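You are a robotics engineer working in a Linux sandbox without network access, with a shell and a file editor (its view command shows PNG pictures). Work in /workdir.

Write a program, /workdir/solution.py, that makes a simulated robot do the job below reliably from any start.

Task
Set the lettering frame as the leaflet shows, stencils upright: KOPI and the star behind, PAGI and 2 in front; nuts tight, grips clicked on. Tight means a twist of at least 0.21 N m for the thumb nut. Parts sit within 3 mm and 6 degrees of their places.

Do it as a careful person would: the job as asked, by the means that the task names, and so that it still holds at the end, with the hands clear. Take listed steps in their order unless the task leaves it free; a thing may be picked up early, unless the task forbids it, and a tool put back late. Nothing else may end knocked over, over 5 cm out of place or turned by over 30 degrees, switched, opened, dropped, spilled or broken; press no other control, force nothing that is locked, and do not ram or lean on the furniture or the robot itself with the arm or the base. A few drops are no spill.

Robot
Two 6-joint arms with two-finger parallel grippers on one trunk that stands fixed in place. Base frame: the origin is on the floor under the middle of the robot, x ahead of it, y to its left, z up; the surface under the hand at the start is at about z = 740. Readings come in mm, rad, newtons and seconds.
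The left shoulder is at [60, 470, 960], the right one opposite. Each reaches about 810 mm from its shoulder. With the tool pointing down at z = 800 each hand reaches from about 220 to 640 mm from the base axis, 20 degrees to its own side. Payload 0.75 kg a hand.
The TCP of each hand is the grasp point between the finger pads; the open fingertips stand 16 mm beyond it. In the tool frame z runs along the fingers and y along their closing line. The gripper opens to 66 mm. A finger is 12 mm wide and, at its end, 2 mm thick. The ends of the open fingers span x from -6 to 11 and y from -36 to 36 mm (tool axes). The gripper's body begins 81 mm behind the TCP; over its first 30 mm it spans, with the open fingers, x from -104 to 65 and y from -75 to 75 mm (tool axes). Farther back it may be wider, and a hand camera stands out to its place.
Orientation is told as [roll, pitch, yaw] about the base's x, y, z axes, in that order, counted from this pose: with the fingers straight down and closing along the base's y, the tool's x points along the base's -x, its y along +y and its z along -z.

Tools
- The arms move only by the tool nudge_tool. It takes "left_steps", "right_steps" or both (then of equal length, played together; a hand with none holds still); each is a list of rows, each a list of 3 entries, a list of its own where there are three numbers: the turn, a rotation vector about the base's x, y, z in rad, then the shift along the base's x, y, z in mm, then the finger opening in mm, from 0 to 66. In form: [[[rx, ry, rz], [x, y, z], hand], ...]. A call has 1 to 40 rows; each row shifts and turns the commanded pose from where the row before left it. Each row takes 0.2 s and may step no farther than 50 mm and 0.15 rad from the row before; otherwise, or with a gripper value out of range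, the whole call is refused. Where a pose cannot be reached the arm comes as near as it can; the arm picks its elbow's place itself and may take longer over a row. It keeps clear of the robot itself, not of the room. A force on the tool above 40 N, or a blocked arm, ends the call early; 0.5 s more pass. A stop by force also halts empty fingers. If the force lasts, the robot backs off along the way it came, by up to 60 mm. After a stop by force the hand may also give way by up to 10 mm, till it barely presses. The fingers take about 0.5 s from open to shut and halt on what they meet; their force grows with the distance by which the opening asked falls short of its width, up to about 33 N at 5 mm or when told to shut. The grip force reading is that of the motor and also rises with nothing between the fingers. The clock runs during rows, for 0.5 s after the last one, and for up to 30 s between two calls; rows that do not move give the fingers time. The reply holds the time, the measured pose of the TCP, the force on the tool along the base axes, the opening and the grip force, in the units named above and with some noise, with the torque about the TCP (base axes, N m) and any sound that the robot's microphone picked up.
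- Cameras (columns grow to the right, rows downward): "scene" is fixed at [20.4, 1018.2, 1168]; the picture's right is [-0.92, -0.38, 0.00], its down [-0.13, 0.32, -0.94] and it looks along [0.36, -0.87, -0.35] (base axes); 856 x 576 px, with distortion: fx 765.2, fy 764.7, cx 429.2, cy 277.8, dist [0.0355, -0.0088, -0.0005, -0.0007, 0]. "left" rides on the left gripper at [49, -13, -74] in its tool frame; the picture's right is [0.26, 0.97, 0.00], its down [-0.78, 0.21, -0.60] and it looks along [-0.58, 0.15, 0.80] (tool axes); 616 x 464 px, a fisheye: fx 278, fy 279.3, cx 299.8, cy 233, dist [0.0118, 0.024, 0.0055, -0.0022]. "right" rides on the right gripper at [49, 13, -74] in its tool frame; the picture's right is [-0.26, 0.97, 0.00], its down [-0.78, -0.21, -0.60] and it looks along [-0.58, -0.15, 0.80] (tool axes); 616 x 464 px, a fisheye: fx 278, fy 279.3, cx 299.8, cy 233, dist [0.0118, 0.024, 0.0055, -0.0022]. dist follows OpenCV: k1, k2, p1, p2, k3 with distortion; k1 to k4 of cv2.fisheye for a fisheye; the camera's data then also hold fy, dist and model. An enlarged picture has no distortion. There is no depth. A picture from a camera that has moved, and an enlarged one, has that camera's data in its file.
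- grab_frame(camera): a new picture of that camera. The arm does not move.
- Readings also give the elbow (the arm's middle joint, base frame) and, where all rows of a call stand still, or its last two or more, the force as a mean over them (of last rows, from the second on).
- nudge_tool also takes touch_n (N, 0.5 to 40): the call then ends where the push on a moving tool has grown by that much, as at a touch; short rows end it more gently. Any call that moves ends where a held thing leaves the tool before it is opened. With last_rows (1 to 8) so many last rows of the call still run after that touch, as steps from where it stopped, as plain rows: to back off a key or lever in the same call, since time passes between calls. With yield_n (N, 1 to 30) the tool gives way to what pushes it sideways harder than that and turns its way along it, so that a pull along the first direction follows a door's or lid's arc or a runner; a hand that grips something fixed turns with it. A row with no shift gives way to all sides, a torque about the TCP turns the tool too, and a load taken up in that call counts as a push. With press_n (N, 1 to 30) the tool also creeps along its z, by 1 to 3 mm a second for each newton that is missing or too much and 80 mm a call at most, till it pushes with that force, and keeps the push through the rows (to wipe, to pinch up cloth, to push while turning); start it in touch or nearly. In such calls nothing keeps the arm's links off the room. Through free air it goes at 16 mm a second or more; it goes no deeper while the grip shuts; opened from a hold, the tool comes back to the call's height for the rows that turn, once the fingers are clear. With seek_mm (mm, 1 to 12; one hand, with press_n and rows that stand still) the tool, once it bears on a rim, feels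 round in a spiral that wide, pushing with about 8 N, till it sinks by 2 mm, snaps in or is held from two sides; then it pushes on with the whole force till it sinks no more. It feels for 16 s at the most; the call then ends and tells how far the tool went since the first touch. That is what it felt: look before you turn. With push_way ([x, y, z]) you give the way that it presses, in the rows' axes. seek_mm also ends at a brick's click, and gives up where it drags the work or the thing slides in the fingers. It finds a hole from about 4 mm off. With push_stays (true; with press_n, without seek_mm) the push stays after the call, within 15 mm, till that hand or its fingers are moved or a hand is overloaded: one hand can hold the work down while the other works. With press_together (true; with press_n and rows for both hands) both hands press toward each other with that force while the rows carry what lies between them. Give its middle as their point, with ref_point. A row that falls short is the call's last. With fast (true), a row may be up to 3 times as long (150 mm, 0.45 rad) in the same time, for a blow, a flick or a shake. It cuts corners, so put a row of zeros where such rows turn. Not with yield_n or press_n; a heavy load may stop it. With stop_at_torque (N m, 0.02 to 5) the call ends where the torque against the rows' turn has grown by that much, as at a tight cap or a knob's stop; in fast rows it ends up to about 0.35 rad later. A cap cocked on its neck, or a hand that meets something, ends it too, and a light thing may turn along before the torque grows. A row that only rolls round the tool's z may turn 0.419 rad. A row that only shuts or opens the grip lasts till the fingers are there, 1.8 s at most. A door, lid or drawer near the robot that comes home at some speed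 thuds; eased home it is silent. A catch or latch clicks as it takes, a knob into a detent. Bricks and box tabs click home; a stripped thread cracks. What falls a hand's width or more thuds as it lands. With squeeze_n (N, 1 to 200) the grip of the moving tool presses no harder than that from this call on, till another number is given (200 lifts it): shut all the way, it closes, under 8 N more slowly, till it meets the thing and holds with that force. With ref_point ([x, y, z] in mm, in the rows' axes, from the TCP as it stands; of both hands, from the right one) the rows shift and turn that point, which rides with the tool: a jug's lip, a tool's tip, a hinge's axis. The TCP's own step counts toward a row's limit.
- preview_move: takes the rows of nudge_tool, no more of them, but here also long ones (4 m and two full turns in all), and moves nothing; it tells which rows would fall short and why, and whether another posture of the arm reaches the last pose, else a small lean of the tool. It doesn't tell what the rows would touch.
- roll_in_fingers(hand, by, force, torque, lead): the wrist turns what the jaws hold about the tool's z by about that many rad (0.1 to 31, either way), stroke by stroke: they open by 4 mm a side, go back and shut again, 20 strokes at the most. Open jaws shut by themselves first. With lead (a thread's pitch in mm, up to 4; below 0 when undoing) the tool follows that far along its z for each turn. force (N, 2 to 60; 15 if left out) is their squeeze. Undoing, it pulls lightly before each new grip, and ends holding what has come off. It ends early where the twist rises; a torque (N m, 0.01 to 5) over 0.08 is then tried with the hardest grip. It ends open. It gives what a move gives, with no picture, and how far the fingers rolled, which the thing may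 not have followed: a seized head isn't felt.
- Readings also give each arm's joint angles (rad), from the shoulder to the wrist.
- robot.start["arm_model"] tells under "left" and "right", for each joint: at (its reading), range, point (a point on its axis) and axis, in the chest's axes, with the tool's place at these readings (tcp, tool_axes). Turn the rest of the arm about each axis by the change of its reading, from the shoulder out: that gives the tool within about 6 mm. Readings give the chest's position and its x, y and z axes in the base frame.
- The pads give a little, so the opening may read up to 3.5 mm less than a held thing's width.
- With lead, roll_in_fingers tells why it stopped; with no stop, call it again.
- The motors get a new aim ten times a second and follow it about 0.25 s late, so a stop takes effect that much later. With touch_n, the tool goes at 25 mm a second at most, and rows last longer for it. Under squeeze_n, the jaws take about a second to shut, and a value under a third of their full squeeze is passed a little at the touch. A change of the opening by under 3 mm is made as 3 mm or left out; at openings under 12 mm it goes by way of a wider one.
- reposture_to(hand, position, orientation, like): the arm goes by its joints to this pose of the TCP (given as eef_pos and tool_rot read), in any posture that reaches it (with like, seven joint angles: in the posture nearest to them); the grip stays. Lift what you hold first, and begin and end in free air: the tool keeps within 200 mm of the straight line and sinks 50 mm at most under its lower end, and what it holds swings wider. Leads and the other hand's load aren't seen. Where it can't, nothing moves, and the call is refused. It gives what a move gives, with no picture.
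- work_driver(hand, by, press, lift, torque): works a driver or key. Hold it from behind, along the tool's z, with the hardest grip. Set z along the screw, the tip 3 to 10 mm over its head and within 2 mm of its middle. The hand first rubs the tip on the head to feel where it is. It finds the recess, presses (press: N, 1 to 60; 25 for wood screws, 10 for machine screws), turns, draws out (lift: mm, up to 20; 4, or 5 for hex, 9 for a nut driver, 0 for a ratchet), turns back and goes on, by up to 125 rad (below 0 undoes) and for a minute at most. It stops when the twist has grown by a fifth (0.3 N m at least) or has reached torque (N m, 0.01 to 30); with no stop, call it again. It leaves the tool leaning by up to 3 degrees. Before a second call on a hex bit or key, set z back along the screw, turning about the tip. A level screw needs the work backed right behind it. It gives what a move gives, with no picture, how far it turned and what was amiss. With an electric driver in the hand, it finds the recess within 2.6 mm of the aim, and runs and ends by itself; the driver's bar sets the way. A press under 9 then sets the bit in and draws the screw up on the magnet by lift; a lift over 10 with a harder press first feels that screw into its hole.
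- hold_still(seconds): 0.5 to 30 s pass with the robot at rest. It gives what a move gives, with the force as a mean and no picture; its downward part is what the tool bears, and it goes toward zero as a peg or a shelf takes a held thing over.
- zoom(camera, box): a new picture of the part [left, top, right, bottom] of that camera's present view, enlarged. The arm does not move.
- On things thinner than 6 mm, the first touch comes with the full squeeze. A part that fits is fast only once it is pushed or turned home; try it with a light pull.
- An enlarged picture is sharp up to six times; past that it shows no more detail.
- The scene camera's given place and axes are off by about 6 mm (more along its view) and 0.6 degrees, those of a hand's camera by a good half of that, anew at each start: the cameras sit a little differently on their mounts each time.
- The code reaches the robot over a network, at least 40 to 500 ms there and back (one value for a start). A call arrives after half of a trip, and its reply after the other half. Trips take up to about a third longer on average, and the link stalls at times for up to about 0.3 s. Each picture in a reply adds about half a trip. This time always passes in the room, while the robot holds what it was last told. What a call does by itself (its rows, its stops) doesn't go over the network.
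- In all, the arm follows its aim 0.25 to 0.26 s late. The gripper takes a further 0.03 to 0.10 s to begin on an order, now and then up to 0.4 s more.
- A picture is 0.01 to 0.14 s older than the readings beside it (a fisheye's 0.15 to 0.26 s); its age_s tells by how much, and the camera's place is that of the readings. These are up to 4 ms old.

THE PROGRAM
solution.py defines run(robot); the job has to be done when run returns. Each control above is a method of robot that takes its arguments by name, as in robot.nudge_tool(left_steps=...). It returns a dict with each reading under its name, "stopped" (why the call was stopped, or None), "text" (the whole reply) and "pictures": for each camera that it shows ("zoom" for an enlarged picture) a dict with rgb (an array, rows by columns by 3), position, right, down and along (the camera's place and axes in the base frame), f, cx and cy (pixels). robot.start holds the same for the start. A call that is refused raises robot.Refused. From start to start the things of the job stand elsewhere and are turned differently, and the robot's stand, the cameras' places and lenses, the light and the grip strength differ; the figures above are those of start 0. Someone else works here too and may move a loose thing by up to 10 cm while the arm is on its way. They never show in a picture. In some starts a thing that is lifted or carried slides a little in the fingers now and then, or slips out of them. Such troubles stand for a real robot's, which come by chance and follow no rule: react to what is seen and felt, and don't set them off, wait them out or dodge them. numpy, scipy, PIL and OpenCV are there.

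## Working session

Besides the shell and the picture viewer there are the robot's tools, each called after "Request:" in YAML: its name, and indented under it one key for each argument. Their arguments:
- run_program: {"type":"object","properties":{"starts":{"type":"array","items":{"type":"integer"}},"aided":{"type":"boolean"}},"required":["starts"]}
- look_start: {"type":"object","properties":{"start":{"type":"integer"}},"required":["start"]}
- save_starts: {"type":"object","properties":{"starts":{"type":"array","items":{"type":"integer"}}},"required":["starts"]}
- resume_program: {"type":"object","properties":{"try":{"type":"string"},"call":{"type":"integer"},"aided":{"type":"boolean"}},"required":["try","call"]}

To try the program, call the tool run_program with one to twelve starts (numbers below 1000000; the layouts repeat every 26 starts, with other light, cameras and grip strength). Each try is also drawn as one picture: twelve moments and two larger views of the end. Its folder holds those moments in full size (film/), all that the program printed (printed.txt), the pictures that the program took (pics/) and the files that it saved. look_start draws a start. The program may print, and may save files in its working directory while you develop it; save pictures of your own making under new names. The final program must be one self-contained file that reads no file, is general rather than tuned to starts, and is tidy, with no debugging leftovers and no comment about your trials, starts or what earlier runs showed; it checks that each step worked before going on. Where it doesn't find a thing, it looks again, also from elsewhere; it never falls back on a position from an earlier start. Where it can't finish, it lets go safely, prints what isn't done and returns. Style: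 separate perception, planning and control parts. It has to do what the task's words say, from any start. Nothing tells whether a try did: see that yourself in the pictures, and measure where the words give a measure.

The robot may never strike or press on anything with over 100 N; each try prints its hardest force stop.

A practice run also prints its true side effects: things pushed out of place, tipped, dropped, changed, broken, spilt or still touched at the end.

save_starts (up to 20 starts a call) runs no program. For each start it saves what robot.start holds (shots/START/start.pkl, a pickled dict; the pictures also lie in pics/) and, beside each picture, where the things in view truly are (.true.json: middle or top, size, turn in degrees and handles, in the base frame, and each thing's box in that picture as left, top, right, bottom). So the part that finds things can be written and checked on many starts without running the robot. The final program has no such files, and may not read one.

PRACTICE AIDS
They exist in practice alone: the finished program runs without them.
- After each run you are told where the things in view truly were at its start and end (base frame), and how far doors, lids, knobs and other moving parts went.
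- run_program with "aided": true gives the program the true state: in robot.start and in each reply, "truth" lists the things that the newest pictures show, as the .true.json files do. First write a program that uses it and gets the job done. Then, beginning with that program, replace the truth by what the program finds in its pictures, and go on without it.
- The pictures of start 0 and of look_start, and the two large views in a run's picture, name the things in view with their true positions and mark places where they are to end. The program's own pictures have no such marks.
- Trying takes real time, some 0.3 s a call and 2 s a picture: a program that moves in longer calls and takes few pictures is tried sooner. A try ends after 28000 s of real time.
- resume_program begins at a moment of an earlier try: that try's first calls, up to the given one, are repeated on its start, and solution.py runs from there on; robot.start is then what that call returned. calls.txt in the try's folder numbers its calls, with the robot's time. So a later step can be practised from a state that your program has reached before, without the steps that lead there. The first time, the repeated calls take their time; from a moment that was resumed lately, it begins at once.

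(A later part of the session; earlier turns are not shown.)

```bash
cd /workdir; cat src/j_job.py
```

```text
# =====================================================================================
# The job
# =====================================================================================

TRIES = 7
MISHAPS = (Trouble, ArithmeticError, LookupError, ValueError, cv2.error)


class Job(Fitter):
    """The leaflet's steps. Each looks whether it has worked, and can be begun again after a trouble."""

    def __init__(self, robot):
        super().__init__(robot)
        self.studs = [Stud(x * STUD_X, y * STUD_Y) for x, y in ((1, -1), (-1, 1), (1, 1), (-1, -1))]

    def steps(self):
        return [("finding the frame and the parts", self.get_ready),
                ("bringing the frame within reach", self.pull_frame),
                ("the back row", functools.partial(self.set_row, ROW_X)),
                ("the front row", functools.partial(self.set_row, -ROW_X)),
                ("the clamp plate", functools.partial(self.attempt, self.set_plate)),
                ("the nuts", self.set_nuts),
                ("tightening the nuts", self.tighten_nuts),
                ("the grips", self.set_grips),
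                ("putting the frame back", self.return_frame)]

    def attempt(self, step, *arguments):
        """Tries a step till it has worked, and looks again after each trouble."""
        self.shunned = []
        for number in range(TRIES):
            try:
                if number:
                    self.recover()
                    self.inspect(pose((-40, 0, FRAME_TOP)), 210)
                if number == 3:
                    self.survey()
                return step(*arguments)
            except MISHAPS as mishap:
                say('TROUBLE',step.__name__,mishap if isinstance(mishap,Trouble) else 'BUG '+traceback.format_exc()[-900:],'t',self.link.readings['time']) #DEV
                if number >= (3 if isinstance(mishap, OutOfReach) else TRIES - 1):
                    raise

    def work_through(self, step):
        """Does one of the steps; where no hand reaches, the frame is brought nearer."""
        for _ in range(2):
            with contextlib.suppress(OutOfReach):
                return step()
            self.recover()
            self.pull_frame(25)
        return step()

    def is_filled(self, place):
        return any(np.array_equal(place, taken) for taken in self.scene.fitted.values())

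    def leave(self):
        """Lets go of everything, sees that the frame is back, and takes the hands away."""
        for step in (self.recover, self.return_frame):
            with contextlib.suppress(*MISHAPS):
                step()
        for arm in self.arms.values():
            if arm.load:
                self.release(arm)
            for _ in range(2):
                with contextlib.suppress(Trouble):
                    self.park(arm)

    def get_ready(self):
        self.find_frame()
        for shift in SURVEY_SHIFTS:
            if any(map(self.missing, STOCK)):
                self.attempt(self.survey, shift)
        self.scene.kept_free += [Body(SLATS, part.T) for part in self.scene.parts if part.shape is PLATE]

    # ----- The frame

    def clear_away(self, zone):
        """Moves one nut or grip out of a zone; False if none is left in it."""
        heights = height_map([zone])
        names = {part.name for part in self.scene.loose} | set(self.missing(NUT) + self.missing(KNOB))
        parts = [part for name in ("nut", "grip") if name in names for part in self.find(name)
                 if heights[map_cells(apply(part.T, PART_SKINS[part.shape]))].max() > TABLE_Z]
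        if not parts:
            return False
        part = max(parts, key=lambda part: part.at[1])
        with self.scene.without(part):
            planner = Planner(part, Room(self.scene, zone, Body(STENCILS_PLACE, zone.T)), self.reaches)
        goals = planner.stores(zone.T)
        if not goals:
            raise Trouble("there is no room on the board")
        self.lay(self.bring([part], goals))
        return True

    def slide_frame(self, goal, slack=12):
        """Takes the frame by its front rail and slides it to within so much of this pose."""
        for _ in range(3):
            frame = self.scene.frame.T
            if norm(gap(frame, goal)[:3]) < slack and norm(gap(frame, goal)[3:]) < slack / 2 * DEG:
                return
            tools = rail_tools(frame, PLATE_Z + 2.5 if self.scene.clamped else LEDGE + 3.5)
            arm, _ = self.reach_for(tools, 41, goal @ inverse(frame))
            arm.fingers(0)
            if not 21 < arm.opening < 34:
                raise Trouble("the fingers did not close on the rail")
            grip = inverse(self.scene.frame.T) @ arm.tool
            arm.drag(goal @ grip)
            self.put_frame(arm.tool @ inverse(grip))
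            arm.fingers(39)
            self.move(arm, [moved(arm.tool, 35 * Z)], speed=20)
            self.inspect(pose((-40, 0, FRAME_TOP)), 190)
            say('  frame',gap(self.scene.frame.T,goal)*[1,1,1,57,57,57]) #DEV
        raise Trouble("the frame does not follow the hand")

    def pull_frame(self, more=0):
        """Brings the frame within easy reach, and at least so much nearer than it has been."""
        self.pull = max(needed_pull(self.origin, self.reaches), min(self.pull + more, LONGEST_PULL))
        if self.pull:
            for _ in range(10):
                if not self.attempt(self.clear_away, swept_zone(self.origin, self.pull)):
                    break
            self.attempt(self.slide_frame, self.workplace)

    def return_frame(self):
        """Slides the frame back to where it stood, or nearly, if it is far from there."""
        away = gap(self.scene.frame.T, self.origin)[:3]
        if self.sight.calibrated and norm(away) > 35:
            self.attempt(self.slide_frame, moved(self.origin, 12 * unit(away)), 24)

    # ----- Stencils and plate

    def seen_miss(self, part, place):
        """Looks at a part that has been put at a place on the frame; returns how far from there it is."""
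        self.calibration.loosen_frame()
        places = [place] + [inverse(self.scene.frame.T) @ part.T] * (norm(self.miss(part, place)[:3]) > 2)
        for closer_look in (False, True):
            views = self.inspect(place, 130 + part.shape.radius / 2) if closer_look else [self.picture(self.busy)]
            if views and views[0].placed and self.refit(part, views, False, list(map(self.on_frame, places))):
                self.check_sign(part, views[0])
                miss = self.miss(part, place)
                say('  seated',part.name,round(part.merit,2),miss[:3],miss[3:]/DEG,'slide',self.calibration.state[SLIDE]*[1,1,57.3],'view',len(VLOG)-1) #DEV
                return miss
        self.lose(part)
        raise Trouble("the part is not where it was put")

    def set_stencil(self, sign, pocket):
        """Puts a stencil into a pocket, unless one is there; one that rides on the pocket's rim is picked up again."""
        def is_in(part, slack=1.0):
            miss = self.miss(part, pocket) / slack
            return norm(miss[:2]) < 2.5 and miss[2] < 1.6 and norm(miss[3:]) < 2.5 * DEG

        parts = self.find(sign)
        stencil = next((part for part in parts if is_in(part, 2)), None)
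        if stencil:
            self.seen_miss(stencil, pocket)
        if not stencil or not is_in(stencil):
            hop = self.bring(parts, [(moved(self.on_frame(pocket), Z * rise), cost)
                                     for rise, cost in ((2, 0), (5, 0.5), (8, 1.3))])
            stencil, place = hop.part, pose((*pocket[:2, 3], hop.rest[2, 3] - BOARD_Z))
            self.place(self.arms[hop.side], lambda: self.on_frame(place))
            stencil.T = self.on_frame(pocket)
            self.seen_miss(stencil, pocket)
        if not is_in(stencil):
            raise Trouble("the stencil has not sunk into its pocket")
        self.scene.fitted[stencil] = pocket

    def set_row(self, x):
        """Fills a row from the pocket that is hardest to reach on; one that can't be filled yet waits for the others."""
        todo = [(sign, pose((x, (2 - k) * PITCH, LEDGE + 8))) for k, sign in enumerate(ROWS[x])]
        todo = [(sign, pocket) for sign, pocket in todo if not self.is_filled(pocket)]
        todo.sort(key=lambda item: -min(norm(self.on_frame(item[1])[:3, 3] - arm.chain.shoulder) for arm in self.arms.values()))
        failures = 0
        while todo:
            try:
                self.attempt(self.set_stencil, *todo[0])
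                todo, failures = todo[1:], 0
            except Trouble:
                todo, failures = todo[1:] + todo[:1], failures + 1
                if failures >= len(todo):
                    raise
                self.recover()

    def lower_plate(self, arm, seat):
        """Brings the plate in the hand over the studs, and down onto the stencils.

        The camera tells least well how the plate sits along its length, so the tries are spread out that way.
        """
        def tool(height, along=0.0):
            return self.on_frame(moved(seat, (0, along, height))) @ arm.grip

        above, taken = STUD_TOP + 5 - PLATE_Z, seat @ arm.grip
        self.travel(arm, tool(above + 14), headroom=10)
        self.check_grip(arm)
        for along in (0, 2, -2, 4, -4, 0, 6, -6):
            self.steady(arm, tool(above + 6, along), 1.5, 2.5, 0.5 * DEG)
            self.check_grip(arm)
            along += np.clip(gap(taken, seat @ arm.grip)[1] / 2, -2, 2)
            self.steady(arm, tool(above + 4, along), 0.8, 2.0, 0.4 * DEG)
            say('  hover',round(along,1),gap(arm.tool,tool(above+4))*[1,1,1,57,57,57]) #DEV
            self.move(arm, [tool(above - 9, along)], speed=3, free=False)
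            say('  down1',gap(arm.tool,tool(0))*[1,1,1,57,57,57],arm.force) #DEV
            if gap(arm.tool, tool(above))[2] < -4:
                arm.follow([tool(-4, along)], speed=4, free=False)
                say('  down2',gap(arm.tool,tool(0))*[1,1,1,57,57,57],arm.force) #DEV
                return
            self.move(arm, [tool(above + 12, along)], speed=8)
            self.calibration.loosen_frame()
        raise Trouble("the plate does not go over the studs")

    def set_plate(self):
        def is_on():
            miss = self.miss(plate, seat)
            return norm(miss[:2]) < 4 and miss[2] < 3 and tilt_of(plate.T) < 2 * DEG and abs(wrap(miss[5], np.pi)) < 2 * DEG

        plate, seat = self.find("plate")[0], pose((0, 0, PLATE_Z))
        if not is_on():
            hop = self.bring([plate], [(self.on_frame(seat), 0)])
            arm = self.arms[hop.side]
            arm.lag.forget(3, 0.005)
            self.lower_plate(arm, seat if hop.rest[0, 0] > 0 else seat @ flat_pose(0, 0, 0, np.pi))
            self.release(arm, 50)
            arm.lag.forget(3, 0.005)
        miss = self.seen_miss(plate, seat)
        if not is_on():
            raise Trouble("the plate has not sunk onto the stencils")
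        self.scene.fitted[plate] = moved(seat, np.r_[miss[:2], 0, 0, 0, miss[5]])

    # ----- Nuts and grips

    def set_nut(self, stud):
        """Puts a nut on a stud, unless one is there, and runs it down to the plate."""
        if stud.nut and not self.check_nut(stud) and not stud.engaged:
            self.lose(stud.nut)
            stud.clear()
        if not stud.nut:
            hop = self.bring(self.find("nut"), [(self.on_frame(stud.place(NUT_START + 5)), 0)], (0, -FLAT))
            stud.yaw = yaw_of(inverse(self.scene.frame.T) @ hop.rest)
            self.start_nut(self.arms[hop.side], stud)
        if not any(self.run_down(stud, NUT_Z + 0.2) for _ in range(3)):
            if not stud.engaged:
                del self.scene.fitted[stud.nut]
                stud.clear()
            raise Trouble("the nut does not run down")

    def set_nuts(self):
        for stud in self.studs:
            self.attempt(self.set_nut, stud)

    def tighten_nuts(self):
        """Goes round crosswise till the nuts stay as they are, since each that bites may ease the others."""
        for number in range(6):
            angles = [self.attempt(self.tighten, stud) for stud in self.studs]
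            if all(stud.tight for stud in self.studs) and number and max(angles[1:]) < 20 * DEG:
                return
        if not all(stud.tight for stud in self.studs):
            raise Trouble("a nut does not get tight")

    def set_grip(self, seat, snaps):
        """Puts a grip on its pin, unless one is there, and presses till more than so many snaps have been heard."""
        def is_on(part):
            miss = self.miss(part, seat)
            return norm(miss[:2]) < 7 and miss[2] < 9 and tilt_of(part.T) < 12 * DEG

        knobs = self.find("grip")
        knob = next(filter(is_on, knobs), None)
        if not knob:
            hop = self.bring(knobs, [(self.on_frame(seat), 0)])
            knob = hop.part
            self.put_on_pin(self.arms[hop.side], pose(seat[:3, 3], (inverse(self.scene.frame.T) @ hop.rest)[:3, :3]))
        for force in (28, 33, None):
            if self.link.snaps > snaps:
                break
            miss = self.seen_miss(knob, seat)
            if not is_on(knob) or not force and miss[2] > 1.2:
                raise Trouble("the grip does not click on")
            if force:
                self.push_home(knob, force)
        self.scene.fitted[knob], knob.T = seat, self.on_frame(seat)

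    def set_grips(self):
        for seat in (pose((0, y, KNOB_Z)) for y in (PIN_Y, -PIN_Y)):
            if not self.is_filled(seat):
                self.attempt(self.set_grip, seat, self.link.snaps)


def run(robot):
    job = Job(robot)
    steps = job.steps()
    try:
        while steps:
            job.work_through(steps[0][1])
            del steps[0]
        print("The lettering frame is set.")
    except MISHAPS as mishap:
        print(f"Stopped: {mishap}. Not done: {', '.join(name for name, _ in steps)}.")
    finally:
        job.leave()
```

```bash
cd /workdir; cat src/f_room.py src/g_plan.py
```

```text
# =====================================================================================
# Planning: free room and routes
# =====================================================================================

MARGINS = (1, 2, 4, 6, 9, 12)
MAP_CORNER, MAP_SIZE = np.array([100.0, -700.0]), (850, 1500)


def skin(solids, spacing):
    """Points strewn over the faces of solids."""
    points = []
    for solid in solids:
        for a, b, c in solid.corners[ConvexHull(solid.corners).simplices]:
            count = int(max(norm(a - b), norm(b - c), norm(c - a)) / spacing) + 1
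            points += [(a * i + b * j + c * (count - i - j)) / count
                       for i in range(count + 1) for j in range(count + 1 - i)]
    points = np.array(points)
    return points[np.unique(np.round(points / (0.7 * spacing)), axis=0, return_index=True)[1]]


TIP_SKIN = np.r_[skin(FINGERTIPS[1].solids, 4), FINGERTIPS[1].corners]
ROOT_SKIN = np.r_[skin(FINGER_ROOTS[1].solids, 12), FINGER_ROOTS[1].corners]
BLOCK_SKIN = np.vstack([skin(HAND_BLOCKS, 14)] + [block.corners for block in HAND_BLOCKS])
PART_SKINS = {shape: np.r_[skin(shape.solids, 6), shape.corners] for shape in (STENCIL, PLATE, NUT, KNOB)}


def hand_skin(opening):
    """Points on the fingertips, and on the rest of the hand."""
    tips, roots = (np.vstack([(points + Y * opening / 2) * (1, s, 1) for s in (1, -1)])
                   for points in (TIP_SKIN, ROOT_SKIN))
    return tips, np.r_[roots, BLOCK_SKIN]


def map_cells(points):
    cells = (points[..., :2] - MAP_CORNER + 0.5).astype(np.int32)
    return np.clip(cells[..., 0], 0, MAP_SIZE[0] - 1), np.clip(cells[..., 1], 0, MAP_SIZE[1] - 1)


def raise_map(heights, body):
    """Enters a body's upper surface in a height map of 1 mm cells."""
    for solid in body.shape.solids:
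        rows, columns = map_cells(apply(body.T, solid.corners))
        x, y = np.ogrid[rows.min():rows.max() + 1, columns.min():columns.max() + 1]
        top, bottom = np.full((x.size, y.size), np.inf, np.float32), np.float32(-np.inf)
        for a, b, c, d in (solid.planes @ inverse(body.T)):
            level = -(a * (x + MAP_CORNER[0]) + b * (y + MAP_CORNER[1]) + d).astype(np.float32)
            if c > -1e-4:
                top = np.minimum(top, level / np.float32(max(c, 1e-4)))
            else:
                bottom = np.maximum(bottom, level / np.float32(c))
        heights[x, y] = np.maximum(heights[x, y], np.where(top > np.maximum(bottom, 600), top, 0))


def height_map(bodies):
    heights = np.full(MAP_SIZE, TABLE_Z, np.float32)
    for body in bodies:
        raise_map(heights, body)
    return heights


class Room:
    """Height maps of the scene, widened by each of the margins."""

    def __init__(self, scene, *more):
        self.heights = height_map(scene.bodies + scene.kept_free + list(more))
        self.widened = [cv2.dilate(self.heights, cv2.getStructuringElement(cv2.MORPH_ELLIPSE, (2 * m + 1,) * 2))
                        for m in MARGINS]

    def depth(self, points, level):
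        """How far the points (or each set of them) reach under the map of this level of margin."""
        return (self.widened[level][map_cells(points)] - points[..., 2]).max(-1)

    def margins(self, tools, opening):
        """For each tool: its fingertips' side room (0 if none; the hand needs more), and the room under them."""
        tips, rest = (np.float32(points) @ np.float32(tools[:, :3, :3]).swapaxes(1, 2) + np.float32(tools[:, None, :3, 3])
                      for points in hand_skin(opening))
        side, free = np.zeros(len(tools)), np.arange(len(tools))
        for level in range(len(MARGINS) - 2):
            free = free[self.depth(tips[free], level) < 0.5]
            free = free[self.depth(rest[free], level + 2) < -MARGINS[level + 1]]
            side[free] = MARGINS[level]
        return side, -self.depth(tips, 0)

    def rise(self, tool, points, headroom):
        """How far a tool has to go up to give its points this headroom and the widest margin."""
        return max(self.depth(apply(tool, points), -1) + headroom, 0)

    def free_spots(self, radius, count):
        """So many spots on the board, spread out, that have this much room around them; each with its spare room."""
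        clear, inside = (cv2.distanceTransform(free.astype(np.uint8), cv2.DIST_L2, 5)
                         for free in (~ndimage.binary_fill_holes(self.heights > BOARD_Z + 1), self.heights > BOARD_Z - 1))
        room = np.minimum(clear, inside) * (inside > 24)
        spots = []
        while len(spots) < count and room.max() > radius:
            row, column = np.unravel_index(np.minimum(room, radius + 25).argmax(), room.shape)
            spots.append(np.r_[MAP_CORNER + (row, column), BOARD_Z, room[row, column] - radius])
            cv2.circle(room, (int(column), int(row)), 32, 0, -1)
        return np.array(spots).reshape(-1, 4)


class Reach:
    """What one arm can reach, by its calibration."""

    def __init__(self, calibration, side):
        self.side, self.chain = side, calibration.chains[side]
        self.to_arm = inverse(calibration.foot(side))
        stretched = self.chain.forward(np.array([0.6, 1.0, 0.7, 0, 1, 0]))[1]
        self.errors = calibration.joint_errors(side, stretched)

    def spare(self, tool):
        return self.chain.spare_reach(self.to_arm @ tool, self.errors)

    def strain(self, tool, least=4.0):
        """0 for an easy pose, more toward the arm's limits, infinite beyond them; also for arrays of poses."""
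        spare, wrist = self.spare(tool), self.chain.spare_turn(self.to_arm @ tool)
        return np.where((spare < least) | (spare > 380) | (wrist < 0.08), np.inf,
                        np.maximum(1 - spare / 45, 0) + np.maximum(1 - wrist / 0.4, 0))


def route(chain, room, start, end, points, headroom=14):
    """Poses from start to end that keep the tool's points over everything on the way."""
    first, last = tool_angles(start), tool_angles(end)
    for angles, T in ((first, start), (last, end)):
        angles[0] = chain.azimuth(T) + wrap(angles[0] - chain.azimuth(T))
    wrists = [apply(T, chain.wrist_in_tool) for T in (start, end)]
    poses = []
    for share in np.linspace(0, 1, int(max(norm(wrists[1] - wrists[0]) / 15, norm(last - first) / 0.08)) + 2):
        axes = tool_axes(*(first + share * (last - first)))
        position = wrists[0] + share * (wrists[1] - wrists[0]) - axes @ chain.wrist_in_tool
        poses.append(pose((*position[:2], start[2, 3] + share * (end[2, 3] - start[2, 3])), axes))
    heights = np.array([T[2, 3] + room.rise(T, points, headroom) for T in poses])
    steps = np.abs(np.subtract.outer(*[np.arange(len(poses))] * 2))
    for T, height in zip(poses, (heights - 10 * np.maximum(steps - 1, 0)).max(1)):
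        T[2, 3] = height
    return poses + [end]


def lookout(reach, room, mount, point, distance, direction, yaw=None):
    """A pose from which the hand's camera sees the point beside the fingers, looking about this way."""
    ray = unit(mount[:3, :3] @ (0, -0.4, 1))
    azimuth = np.arctan2(*(point - reach.chain.shoulder)[1::-1])
    points = np.vstack(hand_skin(66))
    best, least = None, np.inf
    for heading_angle, tilt in itertools.product(azimuth + np.arange(-90, 91, 15) * DEG, np.arange(-30, 46, 7.5) * DEG):
        axes = tool_axes(heading_angle, tilt)
        tool = pose(point - axes @ (mount[:3, 3] + ray * distance), axes)
        cost = 3 * norm(axes @ ray - unit(direction)) + 0.3 * abs(wrap(heading_angle - (azimuth if yaw is None else yaw)))
        if cost < least:
            cost += reach.strain(tool, 15)
        if cost < least and not room.rise(tool, points, 15):
            best, least = tool, cost
    return best


# =====================================================================================
# Planning: grips and transfers
# =====================================================================================

PAD_CELLS = np.array([(x, 0, z) for x in np.arange(-0.6, 8, 2) for z in np.arange(1, 16, 2)])
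FINGER_ROOM = 8.0                    # the opening beyond a part's width that a plan makes sure of
HOP_COST = 3.0
SKEWS = np.array([12, -12, 24, -24]) * DEG       # how far off square the fingers may come down on a stencil
SKEW_ROOM = 20.0                     # how much wider that makes it, for each rad
SHORTFALL = 62.0                     # how far beyond an upright hand's reach a tilted one still sets a stencil well
LONGEST_PULL = 95                    # how far the frame can come toward the robot on its board
NUT_HOLD, NUT_OPENING = 2.7, 39.0    # where over its middle a nut is held, and the opening between two strokes


class Handling:
    """The ways to hold one kind of part, and the ways to put it down for a new grip."""

    def __init__(self, faces, spins, rests, widest_tilt=180, lever_cost=0.01, care=1):
        """Each face: the tool's yaw, the width, the face's half length and span of z, and where to hold it.

        Care tells how much more an upright tool counts where the part is fitted.
        """
        rows, self.care = [], care
        for yaw, width, half, (low, high), alongs, heights in faces:
            for tilt, along, z in itertools.product(np.arange(-widest_tilt, widest_tilt, 7.5) * DEG, alongs, heights):
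                axes, direction = tool_axes(yaw * DEG, tilt), heading(yaw * DEG)
                grip = pose(direction * along + Z * z - axes @ PAD, axes)
                pad = apply(grip, PAD_CELLS)
                area = 4 * np.sum((np.abs(pad @ direction) < half) & (pad[:, 2] > low) & (pad[:, 2] < high))
                if area > 35:
                    rows.append((grip, width, max(90 - area, 0) / 40 + lever_cost * abs(along), along == 0))
        self.grips, self.widths, self.costs, self.central = (np.array(column) for column in zip(*rows))
        self.spins = np.array([flat_pose(0, 0, 0, 2 * np.pi * k / spins) for k in range(spins)])
        self.rests = [(turn(Z * 2 * np.pi * k / count) @ rotation, cost)
                      for rotation, count, cost in rests for k in range(count)]


HANDLING = {
    STENCIL: Handling([(yaw, 40, 26, (-6, 8), (0, 10, -10, 19, -19), (-4.5, 0, 3.5, 6)) for yaw in (0, 180)]
                      + [(yaw, 52, 20, (-6, 8), (0, 12, -12), (-4.5, 0, 3.5, 6)) for yaw in (90, 270)], 1,
                      [(np.eye(3), 16, 0), (turn(X * 90 * DEG), 8, 1), (turn(X * -90 * DEG), 8, 1)]),
    PLATE: Handling([(yaw, 33, 100, (-5, 5), (0, 20, -20, 40, -40), (1.5,)) for yaw in (90, 270)], 2, [], 53, 0.03),
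    NUT: Handling([(0, 27.5, 5.7, (-2.6, 8), (0,), (NUT_HOLD,))], 8,
                  [(np.eye(3), 3, 0), (turn(Y * 90 * DEG), 12, 1)]
                  + [(turn(Y * tip * DEG), 12, tip / 40) for tip in (10, 20)]),
    KNOB: Handling([(0, 27.5, 6, (3, 16), (0,), (9,))], 24,
                   [(np.eye(3), 1, 0), (turn(Y * 83 * DEG), 12, 1), (turn(Y * np.pi), 1, 1)], care=6)}


def centred(grip, planned):
    """The grip once the closing fingers have centred the part and squared it to the pads, as in the plan."""
    pad = apply(grip, PAD)
    grip = swung(grip, pad, np.cross(grip[:3, 1], planned[:3, 1]))
    return moved(grip, planned[:3, 1] * ((planned[:3, 3] - pad) @ planned[:3, 1]))


class Hop:
    """One pick and place: the arm, the grip and the tool's two poses; last if it ends at the goal.

    The closing fingers turn the part by the skew.
    """

    def __init__(self, part, side, grip, width, pick, skew, place, last, cost):
        self.part, self.side, self.grip, self.width = part, side, grip, width
        self.pick, self.skew, self.place, self.last, self.cost = pick, skew, place, last, cost

    @property
    def rest(self):
        """The part's pose at the end."""
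        return self.place @ inverse(self.grip)

    @property
    def ground(self):
        return apply(self.rest, self.part.shape.corners)[:, 2].min()


class Planner:
    """Finds how a part gets to a goal: in one grip, or by way of the board with a new grip or the other arm."""

    def __init__(self, part, room, reaches):
        self.part, self.room, self.reaches, self.handling = part, room, reaches, HANDLING[part.shape]

    def tools(self, T):
        """The tool's poses, by spin and grip, on a part at this pose."""
        if self.part.shape is KNOB and abs(T[2, 2]) < 0.95:
            T = T @ flat_pose(0, 0, 0, np.arctan2(T[2, 1], T[2, 0]))
        return (T @ self.handling.spins)[:, None] @ self.handling.grips

    @staticmethod
    def posture_costs(tools):
        """Upright tools are best; a camera that is tipped down sees less."""
        tilt, lean = np.arccos(np.clip(-tools[..., 2, 2], -1, 1)), np.arcsin(np.minimum(np.abs(tools[..., 2, 1]), 1))
        cost = (0.9 + 0.4 * (tools[..., 2, 0] < 0)) * (tilt / (45 * DEG)) ** 2 + 1.5 * (lean / (20 * DEG)) ** 2
        return np.where((tilt > 56 * DEG) | (lean > 24 * DEG), np.inf, cost)

    def room_costs(self, tools, widths):
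        costs = np.zeros(len(tools))
        for width in np.unique(widths):
            side, under = self.room.margins(tools[widths == width], width + FINGER_ROOM)
            costs[widths == width] = (np.where(side > 0, np.interp(side, (1, 2, 4, 6), (1.5, 0.8, 0.25, 0)), np.inf)
                                      + 0.1 * np.maximum(4 - under, 0))
        return costs

    def costs(self, T, turns=(0,), rough=False, care=1, wider=0.0):
        """What each tool on a part at this pose costs, by arm, spin and grip.

        The hand must also be able to turn the part about the vertical by each of the turns.
        A rough cost takes no account of what stands nearby.
        """
        tools = self.tools(T)
        posture = self.posture_costs(tools)
        spin, grip = np.nonzero(np.isfinite(posture))
        worst = np.zeros((len(self.reaches), len(grip)))
        for angle in turns:
            turned = swung(np.eye(4), T[:3, 3], Z * angle) @ tools[spin, grip]
            cost = np.array([reach.strain(turned) for reach in self.reaches])
            if not rough:
                open_to = np.isfinite(cost + worst).any(0)
                cost[:, open_to] += self.room_costs(turned[open_to], self.handling.widths[grip[open_to]] + wider)
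            worst = np.maximum(worst, cost)
        costs = np.full((len(self.reaches),) + posture.shape, np.inf)
        costs[:, spin, grip] = worst + care * posture[spin, grip]
        return costs

    def stops(self, goal, count):
        """Poses on the board, at so many spots toward a goal, at which the part may be put down; with their costs."""
        shape, spots = self.part.shape, []
        for x, y, z, spare in self.room.free_spots(0.6 * shape.radius + 8, 90):
            way = norm((x, y) - self.part.at[:2]) + norm((x, y) - goal[:2])
            spots.append((way / 700 + max(25 - spare, 0) / 40, x, y, z))
        stays_upright = shape is STENCIL and self.part.T[2, 2] > 0.5
        stops = [(pose((x, y, z - (shape.corners @ R[2]).min()), R), cost + extra)
                 for cost, x, y, z in sorted(spots)[:count] for R, extra in self.handling.rests
                 if not (stays_upright and extra)]
        return [(T, cost) for T, cost in stops if self.fits(T, 2)]

    def fits(self, T, level):
        """Whether the part has this level of margin around it at a pose."""
        return self.room.depth(apply(T, PART_SKINS[self.part.shape]), level) < 0.5

    def stores(self, bench):
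        """Poses at which the part may stand till it is needed: on the board to the left, or else on the table before it."""
        on_board = [(T, cost) for T, cost in self.stops(apply(bench, (-170, 200, 0)), 8) if T[2, 2] > 0.999]
        height = TABLE_Z - BOARD_Z - self.part.shape.corners[:, 2].min()
        on_table = [bench @ pose((BOARD_X[0] - 20, y, height)) for y in range(-120, 241, 60)]
        return on_board + [(T, 1.5) for T in on_table if self.fits(T, 1)]

    def picks(self, shun):
        """The tools that may pick the part up, their costs by arm, and each spin's skew.

        Grips like those of the hops to shun cost more.
        """
        T = self.part.T
        tools, costs = self.tools(T), self.costs(T)
        skews = np.zeros(len(tools))
        if self.part.shape is STENCIL and T[2, 2] > 0.98 and (costs + self.handling.costs).min() > 2:
            for skew in SKEWS:
                turned = T @ flat_pose(0, 0, 0, skew)
                cost = self.costs(turned, wider=SKEW_ROOM * abs(skew)) + np.where(self.handling.central, 4 * abs(skew), np.inf)
                tools, costs, skews = np.r_[tools, self.tools(turned)], np.hstack([costs, cost]), np.r_[skews, skew]
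        for hop in shun:
            if norm(hop.pick[:3, 3] - self.part.at) < 60:
                costs[HANDS.index(hop.side)] += 1.5 * (np.abs(tools[..., :3, :3] - hop.pick[:3, :3]).max((-1, -2)) < 0.25)
        return tools, costs, skews

    def plan(self, goals, turns, shun, spots):
        """The first hop toward the cheapest of the goals, which are pairs of pose and cost; None if there is none.

        So many spots are considered for putting the part down on the way.
        """
        handling = self.handling
        tools, picks, skews = self.picks(shun)
        start = picks.min(1) + handling.costs + HOP_COST
        if not goals or not np.isfinite(start.min()):
            return None
        places = [T for T, _ in goals]
        tables = [self.costs(T, turns, care=handling.care) + cost for T, cost in goals]
        ends = np.array([table.min(1) for table in tables])
        checked = set(range(len(goals)))
        if (start + ends).min() > HOP_COST + 2.5:
            stops = self.stops(goals[0][0][:3, 3], spots)
            places += [T for T, _ in stops]
            ends = np.concatenate([ends] + [self.costs(T, rough=True).min(1)[None] + cost / 2 for T, cost in stops])
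        while True:
            # What is left to pay once the part lies at each place; nothing at a goal.
            left = np.where(np.arange(len(places)) < len(goals), 0, np.inf)
            for _ in range(3):
                onward = (ends + left[:, None, None]).min(0) + handling.costs + HOP_COST
                left[len(goals):] = (ends[len(goals):] + onward).min((1, 2), initial=np.inf)
            path, held = [], start
            while not path or path[-1][0] >= len(goals):
                total = held + ends + left[:, None, None]
                if not np.isfinite(total.min()) or len(path) > 4:
                    return None
                path.append((*np.unravel_index(total.argmin(), total.shape), total.min()))
                held = ends[path[-1][0]] + handling.costs + HOP_COST
            unchecked = {step[0] for step in path} - checked
            if not unchecked:
                break
            for index in unchecked:
                ends[index] = self.costs(places[index]).min(1) + stops[index - len(goals)][1] / 2
            checked |= unchecked
        index, arm, grip, cost = path[0]
        table = tables[index] if index < len(goals) else self.costs(places[index])
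        spin = picks[arm, :, grip].argmin()
        return Hop(self.part, HANDS[arm], handling.grips[grip], handling.widths[grip], tools[spin, grip], skews[spin],
                   self.tools(places[index])[table[arm, :, grip].argmin(), grip], index < len(goals), cost)


def easiest(reaches, room, tools, opening, onward=np.eye(4)):
    """The side and the best of these tool poses; None if none is free and within reach, also when moved onward."""
    costs = np.array([reach.strain(tools) + reach.strain(onward @ tools) for reach in reaches]) + Planner.posture_costs(tools)
    open_to = np.flatnonzero(np.isfinite(costs).any(0))
    if len(open_to):
        costs[:, open_to[room.margins(tools[open_to], opening)[0] < 1]] = np.inf
    arm, index = np.unravel_index(costs.argmin(), costs.shape)
    return (reaches[arm].side, tools[index]) if np.isfinite(costs.min()) else None


def poking_tools(point):
    """Poses of the shut hand in which its lowest fingertip is at this point."""
    tips, tools = hand_skin(0)[0], []
    for yaw, tilt in itertools.product(np.arange(0, 360, 15) * DEG, np.arange(-45, 46, 7.5) * DEG):
        turned = tips @ tool_axes(yaw, tilt).T
        lowest = turned[turned[:, 2] < turned[:, 2].min() + 0.3]
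        tools.append(pose(point - (lowest.min(0) + lowest.max(0)) / 2, tool_axes(yaw, tilt)))
    return np.array(tools)


def rail_tools(frame, height):
    """Poses of a hand that holds the middle of the frame's front rail, or of the plate's, at this height."""
    axes = [tool_axes(yaw * DEG, tilt * DEG) for yaw in (90, 270) for tilt in range(-40, 41, 5)]
    return frame @ np.array([pose(np.array([-75.5, 0, height]) - R @ PAD, R) for R in axes])


def needed_pull(frame, reaches):
    """How far the frame has to come toward the robot for its back row to be within easy reach."""
    pockets = [frame @ pose((ROW_X, k * PITCH, FRAME_TOP), TOOL_DOWN) for k in range(-2, 3)]

    def shortfall(pull):
        return max(min(-reach.spare(moved(pocket, -pull * frame[:3, 0])) for reach in reaches) for pocket in pockets)

    say('shortfall',shortfall(0)) #DEV
    return next((pull for pull in range(0, LONGEST_PULL, 5) if shortfall(pull) < SHORTFALL + (0 if pull else 12)), LONGEST_PULL)


def swept_zone(frame, pull):
    """What has to be free to pull the frame so far: its way, the finger's, and a corner for handing stencils over."""
    spans = [((-97 - pull, 100), (-160, 160)), ((-30 - pull, 30), (-200, 200)),
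             ((-120 - pull, 0), (-25, 25)), ((BOARD_X[0], 0), (-220, 0))]
    return Body(Shape([box(xs, ys, (0, 30), UNKNOWN) for xs, ys in spans], 200), frame)


def sighting_pose(reach, over, mount, load, grip, tip):
    """The pose nearest to the one over a post from which the hand's camera sees its tip past the load."""
    ring = tip + np.array([6.5 * heading(k * FLAT) - Z * depth for k in range(8) for depth in (0, 5)])
    choices = []
    for shift in range(0, 51, 5):
        tool = moved(over, -shift * unit(over[:3, 0] * (1, 1, 0)))
        eye = (tool @ mount)[:3, 3]
        depth = cast(hand_bodies(tool, 27) + [Body(load, tool @ inverse(grip))], eye, unit(ring - eye))[0]
        if not shift or np.isfinite(reach.strain(tool)):
            choices.append((np.isfinite(depth).sum(), shift, tool))
    return min(choices, key=lambda choice: choice[:2])[2]


class Swing:
    """How a hand turns a nut on its stud: with this tilt, from the first yaw clockwise through the span."""

    def __init__(self, side, tilt, first, span, cost):
        self.side, self.tilt, self.first, self.span, self.cost = side, tilt, first, span, cost

    def tool(self, middle, angle):
        """The tool on a nut with this middle, so far into the stroke."""
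        axes = tool_axes(self.first - angle, self.tilt)
        return pose(middle + Z * NUT_HOLD - axes @ PAD, axes)


def plan_swing(middle, reaches, room=None):
    """The best swing for a nut with this middle; None if no hand can turn it by one flat."""
    best, step = None, FLAT / 6
    for reach, tilt in itertools.product(reaches, np.arange(-40, 56, 5) * DEG):
        swing = Swing(reach.side, tilt, 0, 0, 0)
        tools = np.array([swing.tool(middle, k * step) for k in range(48)])
        costs = reach.strain(tools, 6) + Planner.posture_costs(tools)
        if room and np.isfinite(costs).any():
            costs[room.margins(tools, NUT_OPENING)[0] < 2] = np.inf
        for flats in (1, 2, 3, 4):
            windows = np.array([np.roll(costs, -k) for k in range(6 * flats + 1)])
            total = windows.max(0) + 0.1 * windows.mean(0) + 2 / flats
            if total.min() < (best.cost if best else np.inf):
                best = Swing(reach.side, tilt, -total.argmin() * step, flats * FLAT, total.min())
    return best


def dragged(frame, point, shift):
    """About where the frame gets to when it is dragged by one point."""
    lever = (point - frame[:3, 3]) * (1, 1, 0)
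    return moved(swung(frame, point, Z * np.cross(lever, shift)[2] / (100 ** 2 + lever @ lever)), shift)


def axis_shift(before, after, centre):
    """How far a nut's axis lies from this centre, by the tool's poses before and after a stroke.

    The axis is the one point that the stroke has left in its place; it also lies midway between the pads.
    """
    step, across = after @ inverse(before), before[:2, 1]
    slopes = np.r_[(np.eye(3) - step[:3, :3])[:2, :2], [across], 1.2 * np.eye(2)]
    misses = np.r_[(apply(step, centre) - centre)[:2], across @ (before[:3, 3] - centre)[:2], 0, 0]
    return np.linalg.lstsq(slopes, misses, rcond=None)[0]
```

```bash
cd /workdir; cat src/i_work.py src/i_work2.py
```

```text
# =====================================================================================
# Control: looking
# =====================================================================================

ROWS = {ROW_X: "KOPI*", -ROW_X: "PAGI2"}
STOCK = {STENCIL: list("".join(ROWS.values()) + "R7"), PLATE: ["plate"], KNOB: ["grip"] * 2, NUT: ["nut"] * 4}
# What each hand looks at in a survey, in the bench's axes: the frame from so far and this way, then the bench.
FRAME_LOOKS = {"left": [((0, 0), 230, (0.5, -0.3, -1)), ((-30, 60), 170, (0.8, -0.8, -1))],
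               "right": [((-40, -60), 250, (0.4, 0.5, -1)), ((-50, -120), 170, (0.8, 0.8, -1))]}
BENCH_LOOKS = {"left": [(-170, -20), (-170, 130), (-170, 290), (-10, 320)],
               "right": [(-170, -110), (-150, -270), (-150, -390), (-30, -330), (80, -270), (80, -390)]}
SURVEY_SHIFTS = ((0, 0), (45, 45), (30, -45))


class Observer:
    """The robot's two hands at the bench, moving about to keep the scene up to date."""

    def __init__(self, robot):
        self.link, start = Link(robot), robot.start
        chains = {side: Kinematics(start["arm_model"][side], np.array(start["chest position"])) for side in HANDS}
        mounts = {side: inverse(self.link.pose(side)) @ View(start["pictures"][side]).told for side in HANDS}
        self.calibration, self.scene = Calibration(chains, mounts), Scene()
        self.sight = Sight(self.calibration, self.scene)
        self.arms = {side: Arm(self.link, self.calibration, side) for side in HANDS}
        self.last_seen = {}      # by name: where a part that is missing from the scene should be looked for
        self.origin = np.eye(4)  # where the frame stood at first, or where someone else has put it
        self.busy = self.arms["left"]

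    def reach(self, arm):
        return Reach(self.calibration, arm.side)

    @property
    def reaches(self):
        return [self.reach(arm) for arm in self.arms.values()]

    def on_frame(self, place):
        return self.scene.frame.T @ place

    def put_frame(self, T):
        """The frame has been slid to about this pose."""
        self.calibration.put_frame(T, 3, 1.5 * DEG)
        self.scene.put_frame(self.calibration.frame)

    def miss(self, part, place):
        """How far a part is from a place on the frame, in the frame's axes."""
        return gap(inverse(self.scene.frame.T) @ part.T, place)

    def ground(self):
        """A function that gives the height of what loose parts may lie on."""
        with self.scene.without(*self.scene.loose):
            heights = height_map(self.scene.bodies)
        heights = cv2.morphologyEx(heights, cv2.MORPH_OPEN, np.ones((3, 3)))
        top = BOARD_Z + (FRAME_TOP if not self.scene.fitted else PLATE_Z + 5)
        return lambda points: np.minimum(heights[map_cells(points)], top)

    def travel(self, arm, tool, opening=None, headroom=14):
        """Takes a hand, and what it holds, to a pose over everything on the way; the other hand makes room."""
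        for other in self.arms.values():
            if other is not arm:
                self.park(other)
        self.busy = arm
        self.glide(arm, tool, opening, headroom)

    def glide(self, arm, tool, opening, headroom):
        points = np.vstack(hand_skin(max(arm.asked, arm.opening, opening or 0)))
        if arm.load:
            points = np.r_[points, apply(inverse(arm.grip), PART_SKINS[arm.load.shape])]
        if arm.follow(route(arm.chain, Room(self.scene), arm.tool, tool, points, headroom), opening):
            raise Trouble("the hand was stopped on its way")

    def park(self, arm):
        home = self.calibration.stance @ pose((300, arm.chain.shoulder[1] * 0.9, 960), tool_axes(0))
        if norm(arm.tool[:3, 3] - home[:3, 3]) > 40:
            self.glide(arm, home, OPEN, 40)

    def picture(self, arm):
        """A new view from a hand's camera, placed against the bench."""
        view = self.sight.view(self.link.picture(arm.side), arm.side, arm.opening, arm.load, arm.grip)
        if not arm.load and arm.opening > 45:
            self.sight.fit_mount(view)
        if arm.side in self.sight.calibrated:
            self.sight.localise(view)
        else:
            self.sight.find_frame(view)
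        logview(self,view) #DEV
        return view

    def close_up(self, arm, view, points):
        """An enlarged view of these points, from where a view was just taken."""
        return self.sight.enlarged(self.link.zoom(arm.side, view.project(points)), view)

    def look(self, arm, point, distance, direction=-Z, yaw=None, headroom=14):
        """A list with a view of a point; empty if this hand can't get one."""
        mount = self.calibration.mount(arm.side)
        tool = lookout(self.reach(arm), Room(self.scene), mount, point, distance, direction, yaw)
        if tool is None:
            return []
        self.travel(arm, tool, OPEN, headroom)
        return [self.picture(arm)]

    def look_at(self, point, distance, slant=0.0, headroom=14):
        """The same from whichever hand is handy; the slant tips the view away from that hand's shoulder."""
        for arm in sorted(self.arms.values(), key=lambda arm: norm(arm.chain.shoulder - point) - 120 * (arm is self.busy)):
            views = self.look(arm, point, distance, slant * unit((point - arm.chain.shoulder) * (1, 1, 0)) - Z, None, headroom)
            if views:
                return views
        return []

    def inspect(self, place, distance=120):
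        """Views of a place on the frame, which may have slid since it was last seen."""
        for shift, angle, farther in ((2, 0.7, 0), (8, 3, 60), (25, 8, 130)):
            self.calibration.loosen_frame(shift, angle * DEG)
            views = self.look_at(self.on_frame(place)[:3, 3], distance + farther, 0.9, 14 + shift)
            if views and views[0].placed:
                return views
        before = self.scene.frame.T
        for offset in (0 * Y, 80 * Y, -80 * Y):
            if any(map(self.sight.follow_frame, self.look_at(before[:3, 3] + offset, 330, 0.5, 60))):
                if not self.scene.clamped and norm(gap(self.scene.frame.T, before)[:3]) > 30:
                    self.origin = self.scene.frame.T @ inverse(before) @ self.origin
                return self.look_at(self.on_frame(place)[:3, 3], distance, 0.9, 30)
        raise Trouble("the frame is not where it was")

    def find_frame(self):
        """Finds the frame in the first picture of the left hand, or else from elsewhere."""
        start = self.link.robot.start
        views = [self.sight.view(start["pictures"][side], side, start[side + "_opening"]) for side in HANDS]
        for view in views:
            self.sight.fit_mount(view)
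        self.sight.find_frame(views[0])
        for x, y in ((500, 160), (460, 20), (540, 300), (580, 100)):
            if not self.sight.calibrated:
                self.look(self.arms["left"], np.array([x, y, BOARD_Z]), 300, (0.5, 0, -1), None, 100)
        if not self.sight.calibrated:
            raise Trouble("the frame was not found")
        self.origin = self.scene.bench.T
        self.scene.kept_free = [Body(STAND, self.calibration.stance), Body(SURROUNDS, self.scene.bench.T)]

    def survey(self, shift=(0, 0)):
        """Looks over the whole bench."""
        views = []
        for side, arm in self.arms.items():
            for place, distance, direction in FRAME_LOOKS[side]:
                views += self.look(arm, apply(self.scene.frame.T, (*np.add(place, shift), 8)), distance, direction, None, 50)
            for place in BENCH_LOOKS[side]:
                views += self.look(arm, apply(self.scene.bench.T, (*np.add(place, shift), 8)), 200, -Z, 0, 50)
        self.scene.kept_free[0].T = self.calibration.stance
        views = [view for view in views if view.side in self.sight.calibrated]
        for view in views:
            self.sight.localise(view, learn=False)
        self.take_stock(views)

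    def refit(self, part, views, firm=True, guesses=()):
        """Fits a part to new views, from its pose or from the guesses; True if they show it there.

        If firm, its height and tilt are trusted.
        """
        probes = [Body(part.shape, T) for T in guesses or [part.T]]
        tilt = 0.7 * DEG if firm and abs(part.T[2, 2]) > 0.995 else 5 * DEG
        information = spread((4, 4, 0.8 if firm else 2.5), (tilt, tilt, 5 * DEG))
        with self.scene.without(part):
            merits = [refit(probe, views, self.scene, information, starts=4) for probe in probes]
        part.merit=max(merits) #DEV
        if max(merits) > 0.5:
            part.T = probes[np.argmax(merits)].T
        return max(merits) > 0.5

    def lose(self, part):
        self.last_seen[part.name] = part.at
        self.scene.fitted.pop(part, None)
        if part in self.scene.parts:
            self.scene.parts.remove(part)

    def missing(self, shape):
        names = list(STOCK[shape])
        for part in self.scene.parts + [arm.load for arm in self.arms.values() if arm.load]:
            if part.name in names:
                names.remove(part.name)
        return names

    def take_stock(self, views):
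        """Drops the loose parts that the views show to be gone, and adds those that the scene lacks."""
        scene = self.scene
        for part in scene.loose:
            near = [view for view in nearest_views(views, part.at, scene, 3) if norm(view.at - part.at) < 280]
            if sum(len(Outline(view, part, scene.bodies)) for view in near) > 25 and not self.refit(part, near):
                say('  gone',part.name,part.at,round(part.merit,2)) #DEV
                self.lose(part)
        ground = self.ground()
        for shape in STOCK:
            names = self.missing(shape)
            if not names:
                continue
            found = (find_plate(views, scene, ground) if shape is PLATE
                     else find_parts(shape, len(names), views, scene, ground))
            if shape is STENCIL and found:
                name_stencils(names, views, scene)
            for part in found:
                part.name = part.name or names[0]
            say('  found',[(p.name,p.at.round().astype(int).tolist(),int(tilt_of(p.T)/DEG)) for p in found],'of',names) #DEV

    def find(self, name):
        """The loose parts of this name; where one has been lost, the hands look for it first."""
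        def known():
            return [part for part in self.scene.loose if part.name == name]

        def lost():
            return any(name in self.missing(shape) for shape in STOCK)

        if lost() and name in self.last_seen:
            views, centre = [], self.last_seen.pop(name) * (1, 1, 0) + Z * (BOARD_Z + 8)
            for offset in (0 * X, -70 * X + 50 * Y, -70 * X - 50 * Y, 60 * X - 60 * Y, 60 * X + 60 * Y):
                views += self.look_at(centre + offset, 190, 0, 30)
                if len(views) > 1:
                    self.take_stock(views)
                if not lost():
                    break
            if lost():
                self.survey()
        for shift in SURVEY_SHIFTS:
            if not known():
                self.survey(shift)
        if not known():
            raise Trouble(f"no part '{name}' was found")
        return known()


# =====================================================================================
# Control: picking and placing
# =====================================================================================

class Handler(Observer):
    """Moves parts from place to place."""

    def __init__(self, robot):
        super().__init__(robot)
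        self.shunned = []        # the hops whose picks have failed in the present step

    def move(self, arm, tools, **options):
        if arm.follow(tools, **options):
            raise Trouble("the hand was stopped")

    def steady(self, arm, tool, *tolerances):
        if arm.settle(tool, *tolerances):
            raise Trouble("the hand was stopped")

    def plan(self, parts, goals, turns=(0,)):
        """The first hop of the cheapest way for one of the parts to a goal. One that lies on the frame comes first."""
        astray = [part for part in parts if (np.abs(self.miss(part, np.eye(4))[:2]) < (95, 190)).all()]
        for spots in (24, 90):
            hops = []
            for part in sorted(astray or parts, key=lambda part: norm(part.at - goals[0][0][:3, 3])):
                with self.scene.without(part):
                    hop = Planner(part, Room(self.scene), self.reaches).plan(goals, turns, self.shunned, spots)
                if hop:
                    hops.append(hop)
                    if hop.cost < HOP_COST + 1.5:
                        break
            if hops:
                return min(hops, key=lambda hop: hop.cost)
        raise OutOfReach("no grip reaches")

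    def confirm(self, part, view):
        """Fits a part that is about to be picked up to a close view."""
        before=part.T.copy() #DEV
        seen = self.refit(part, [view])
        say('  seen',round(part.merit,2),gap(part.T,before)[:3],'view',len(VLOG)-1) #DEV
        if not seen:
            self.lose(part)
            raise Trouble("the part is not where it was")
        self.check_sign(part, view)

    def check_sign(self, part, view):
        reading = part.shape is STENCIL and other_reading(part, view)
        if reading:
            for other in self.scene.loose:
                if other.name == reading[0] != part.name:
                    self.lose(other)
            part.name, part.T = reading[0], part.T @ flat_pose(0, 0, 0, reading[1])
            raise Trouble("the stencil was misread")

    def pick(self, hop):
        arm, part, skew = self.arms[hop.side], hop.part, flat_pose(0, 0, 0, hop.skew)
        opening = min(hop.width + SKEW_ROOM * abs(hop.skew) + FINGER_ROOM + 5, OPEN)
        part.T = hop.pick @ inverse(skew @ hop.grip)
        way_up = unit(Z - hop.pick[2, 1] * hop.pick[:3, 1])
        say('pick',part.name,part.at,hop.side,hop.width,angs(hop.pick),'skew',round(hop.skew/DEG),'cost',round(hop.cost,1),'last',hop.last,'t',self.link.readings['time']) #DEV
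        self.travel(arm, moved(hop.pick, 36 * way_up), opening)
        self.confirm(part, self.picture(arm))
        tool = part.T @ skew @ hop.grip
        self.steady(arm, moved(tool, 16 * way_up), 2.0, 5.0, 2 * DEG)
        self.steady(arm, tool, 1.3, 1.7, 1.5 * DEG)
        miss=gap(arm.tool,tool) #DEV
        arm.fingers(0)
        say('  miss',miss[:3],'opening',arm.opening,'grip force',self.link.readings[arm.side+'_finger_force']) #DEV
        if not -4.5 < arm.opening - hop.width < 3:
            arm.fingers(opening)
            arm.follow([moved(tool, 36 * way_up)])
            self.lose(part)
            raise Trouble("the fingers did not close on the part")
        arm.load, arm.width, arm.source = part, hop.width, arm.tool
        arm.grip = centred(inverse(part.T @ skew) @ arm.tool, hop.grip)
        self.scene.parts.remove(part)
        self.move(arm, [moved(tool, 25 * Z)], speed=20)

    def check_grip(self, arm):
        """Looks at how the part sits in the fingers, and at the frame."""
        view = self.picture(arm)
        if view.contrary:
            raise Trouble("the frame is not where it was")
        before=arm.grip #DEV
        arm.grip, merit = self.sight.fit_grip(view, arm.load, arm.grip)
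        d=gap(inverse(arm.grip),inverse(before));say('  grip',round(merit,2),d[:3],d[3:]/DEG,'view',len(VLOG)-1,view.placed,round(view.share,2),view.count,view.step[:3]) #DEV

    def release(self, arm, rise=35):
        part = arm.load
        part.T, arm.load = arm.tool @ inverse(arm.grip), None
        self.scene.parts.append(part)
        arm.fingers(min(arm.width + FINGER_ROOM - 1, OPEN))
        arm.follow([moved(arm.tool, rise * Z)], speed=20)

    def place(self, arm, target):
        """Sets the part down at the pose that the function target gives; where it is shoved aside, the hand steers back."""
        part = arm.load
        self.travel(arm, moved(target() @ arm.grip, 22 * Z))
        self.check_grip(arm)
        tool, aside = target() @ arm.grip, np.zeros(3)
        self.steady(arm, moved(tool, 9 * Z), 0.8, 3.0, 1.0 * DEG)
        hover=gap(arm.tool,moved(tool, 9 * Z)) #DEV
        for _ in range(4):
            self.move(arm, [moved(tool, aside)], speed=4, free=False)
            miss = gap(arm.tool, tool)[:3]
            say('  place',target()[:3,3],angs(arm.tool),'hover miss',hover[:3],'end miss',miss,arm.force) #DEV
            if miss[2] < 1.2 or norm(miss[:2]) < 0.5:
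                break
            aside[:2] -= miss[:2]
        self.release(arm)
        part.T = target()

    def lay(self, hop):
        """Ends a hop on the board, and looks how the part lies there; one that leans a little rights itself."""
        arm, part = self.arms[hop.side], hop.part
        self.place(arm, lambda: hop.rest)
        if tilt_of(part.T) < 25 * DEG:
            part.T = pose((*part.at[:2], hop.ground - part.shape.corners[:, 2].min()), levelled(part.T)[:3, :3])
        views = [self.picture(arm)]
        if not any(self.refit(part, views, firm) for firm in (True, False)):
            self.lose(part)
            raise Trouble("the part did not stay where it was put")
        say('  lies',round(hop.part.merit,2),gap(hop.part.T,hop.rest)[:3]) #DEV

    def bring(self, parts, goals, turns=(0,)):
        """Moves one of the parts on till a hand holds it in a grip that reaches a goal; returns that last hop."""
        for _ in range(5):
            hop = self.plan(parts, goals, turns)
            self.shunned.append(hop)
            self.pick(hop)
            self.shunned.pop()
            if hop.last:
                return hop
            self.lay(hop)
            parts = [hop.part]
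        raise Trouble("the part got no nearer to its place")

    def reach_for(self, tools, opening, onward=np.eye(4)):
        """Takes a hand to the easiest of these poses at the frame; returns the arm and its pose."""
        choice = easiest(self.reaches, Room(self.scene), tools, opening, onward)
        if choice is None:
            raise OutOfReach("no hand reaches there")
        arm, place = self.arms[choice[0]], inverse(self.scene.frame.T) @ choice[1]
        self.travel(arm, moved(choice[1], 30 * Z), max(opening, NUT_OPENING))
        if self.picture(arm).contrary:
            raise Trouble("the frame is not where it was")
        arm.fingers(opening)
        self.steady(arm, moved(self.on_frame(place), 15 * Z), 1.5, 4.0, 2 * DEG)
        self.steady(arm, self.on_frame(place), 1.3, 1.7, 1.5 * DEG)
        return arm, self.on_frame(place)

    def put_back(self, arm):
        """Lays the part in the hand where it was taken; a nut or grip, which could roll off an edge, goes on the open board."""
        tool, shape = arm.source, arm.load.shape
        if shape in (NUT, KNOB):
            room, rest = Room(self.scene), tool @ inverse(arm.grip)
            foot = np.r_[rest[:2, 3], apply(rest, shape.corners)[:, 2].min()]
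            tools = [moved(tool, spot[:3] - foot) for spot in room.free_spots(shape.radius + 12, 40)]
            choice = tools and easiest([self.reach(arm)], room, np.array(tools), arm.width + FINGER_ROOM)
            tool = choice[1] if choice else tool
        self.travel(arm, moved(tool, 20 * Z))
        arm.follow([moved(tool, Z)], speed=6, free=False)
        self.release(arm)

    def recover(self):
        """Brings the hands back to a known state after a trouble: empty and off the bench."""
        for arm in self.arms.values():
            if arm.load and arm.opening < arm.width - 8:
                arm.load.T = arm.tool @ inverse(arm.grip)
                self.lose(arm.load)
                arm.load = None
            elif not arm.load and arm.asked == 0 and arm.opening > 8:
                arm.fingers(min(arm.opening + FINGER_ROOM + 2, OPEN))
            if arm.tool[2, 3] < BOARD_Z + 70:
                arm.follow([moved(arm.tool, 20 * Z)], speed=10)
            if arm.load:
                self.put_back(arm)
```

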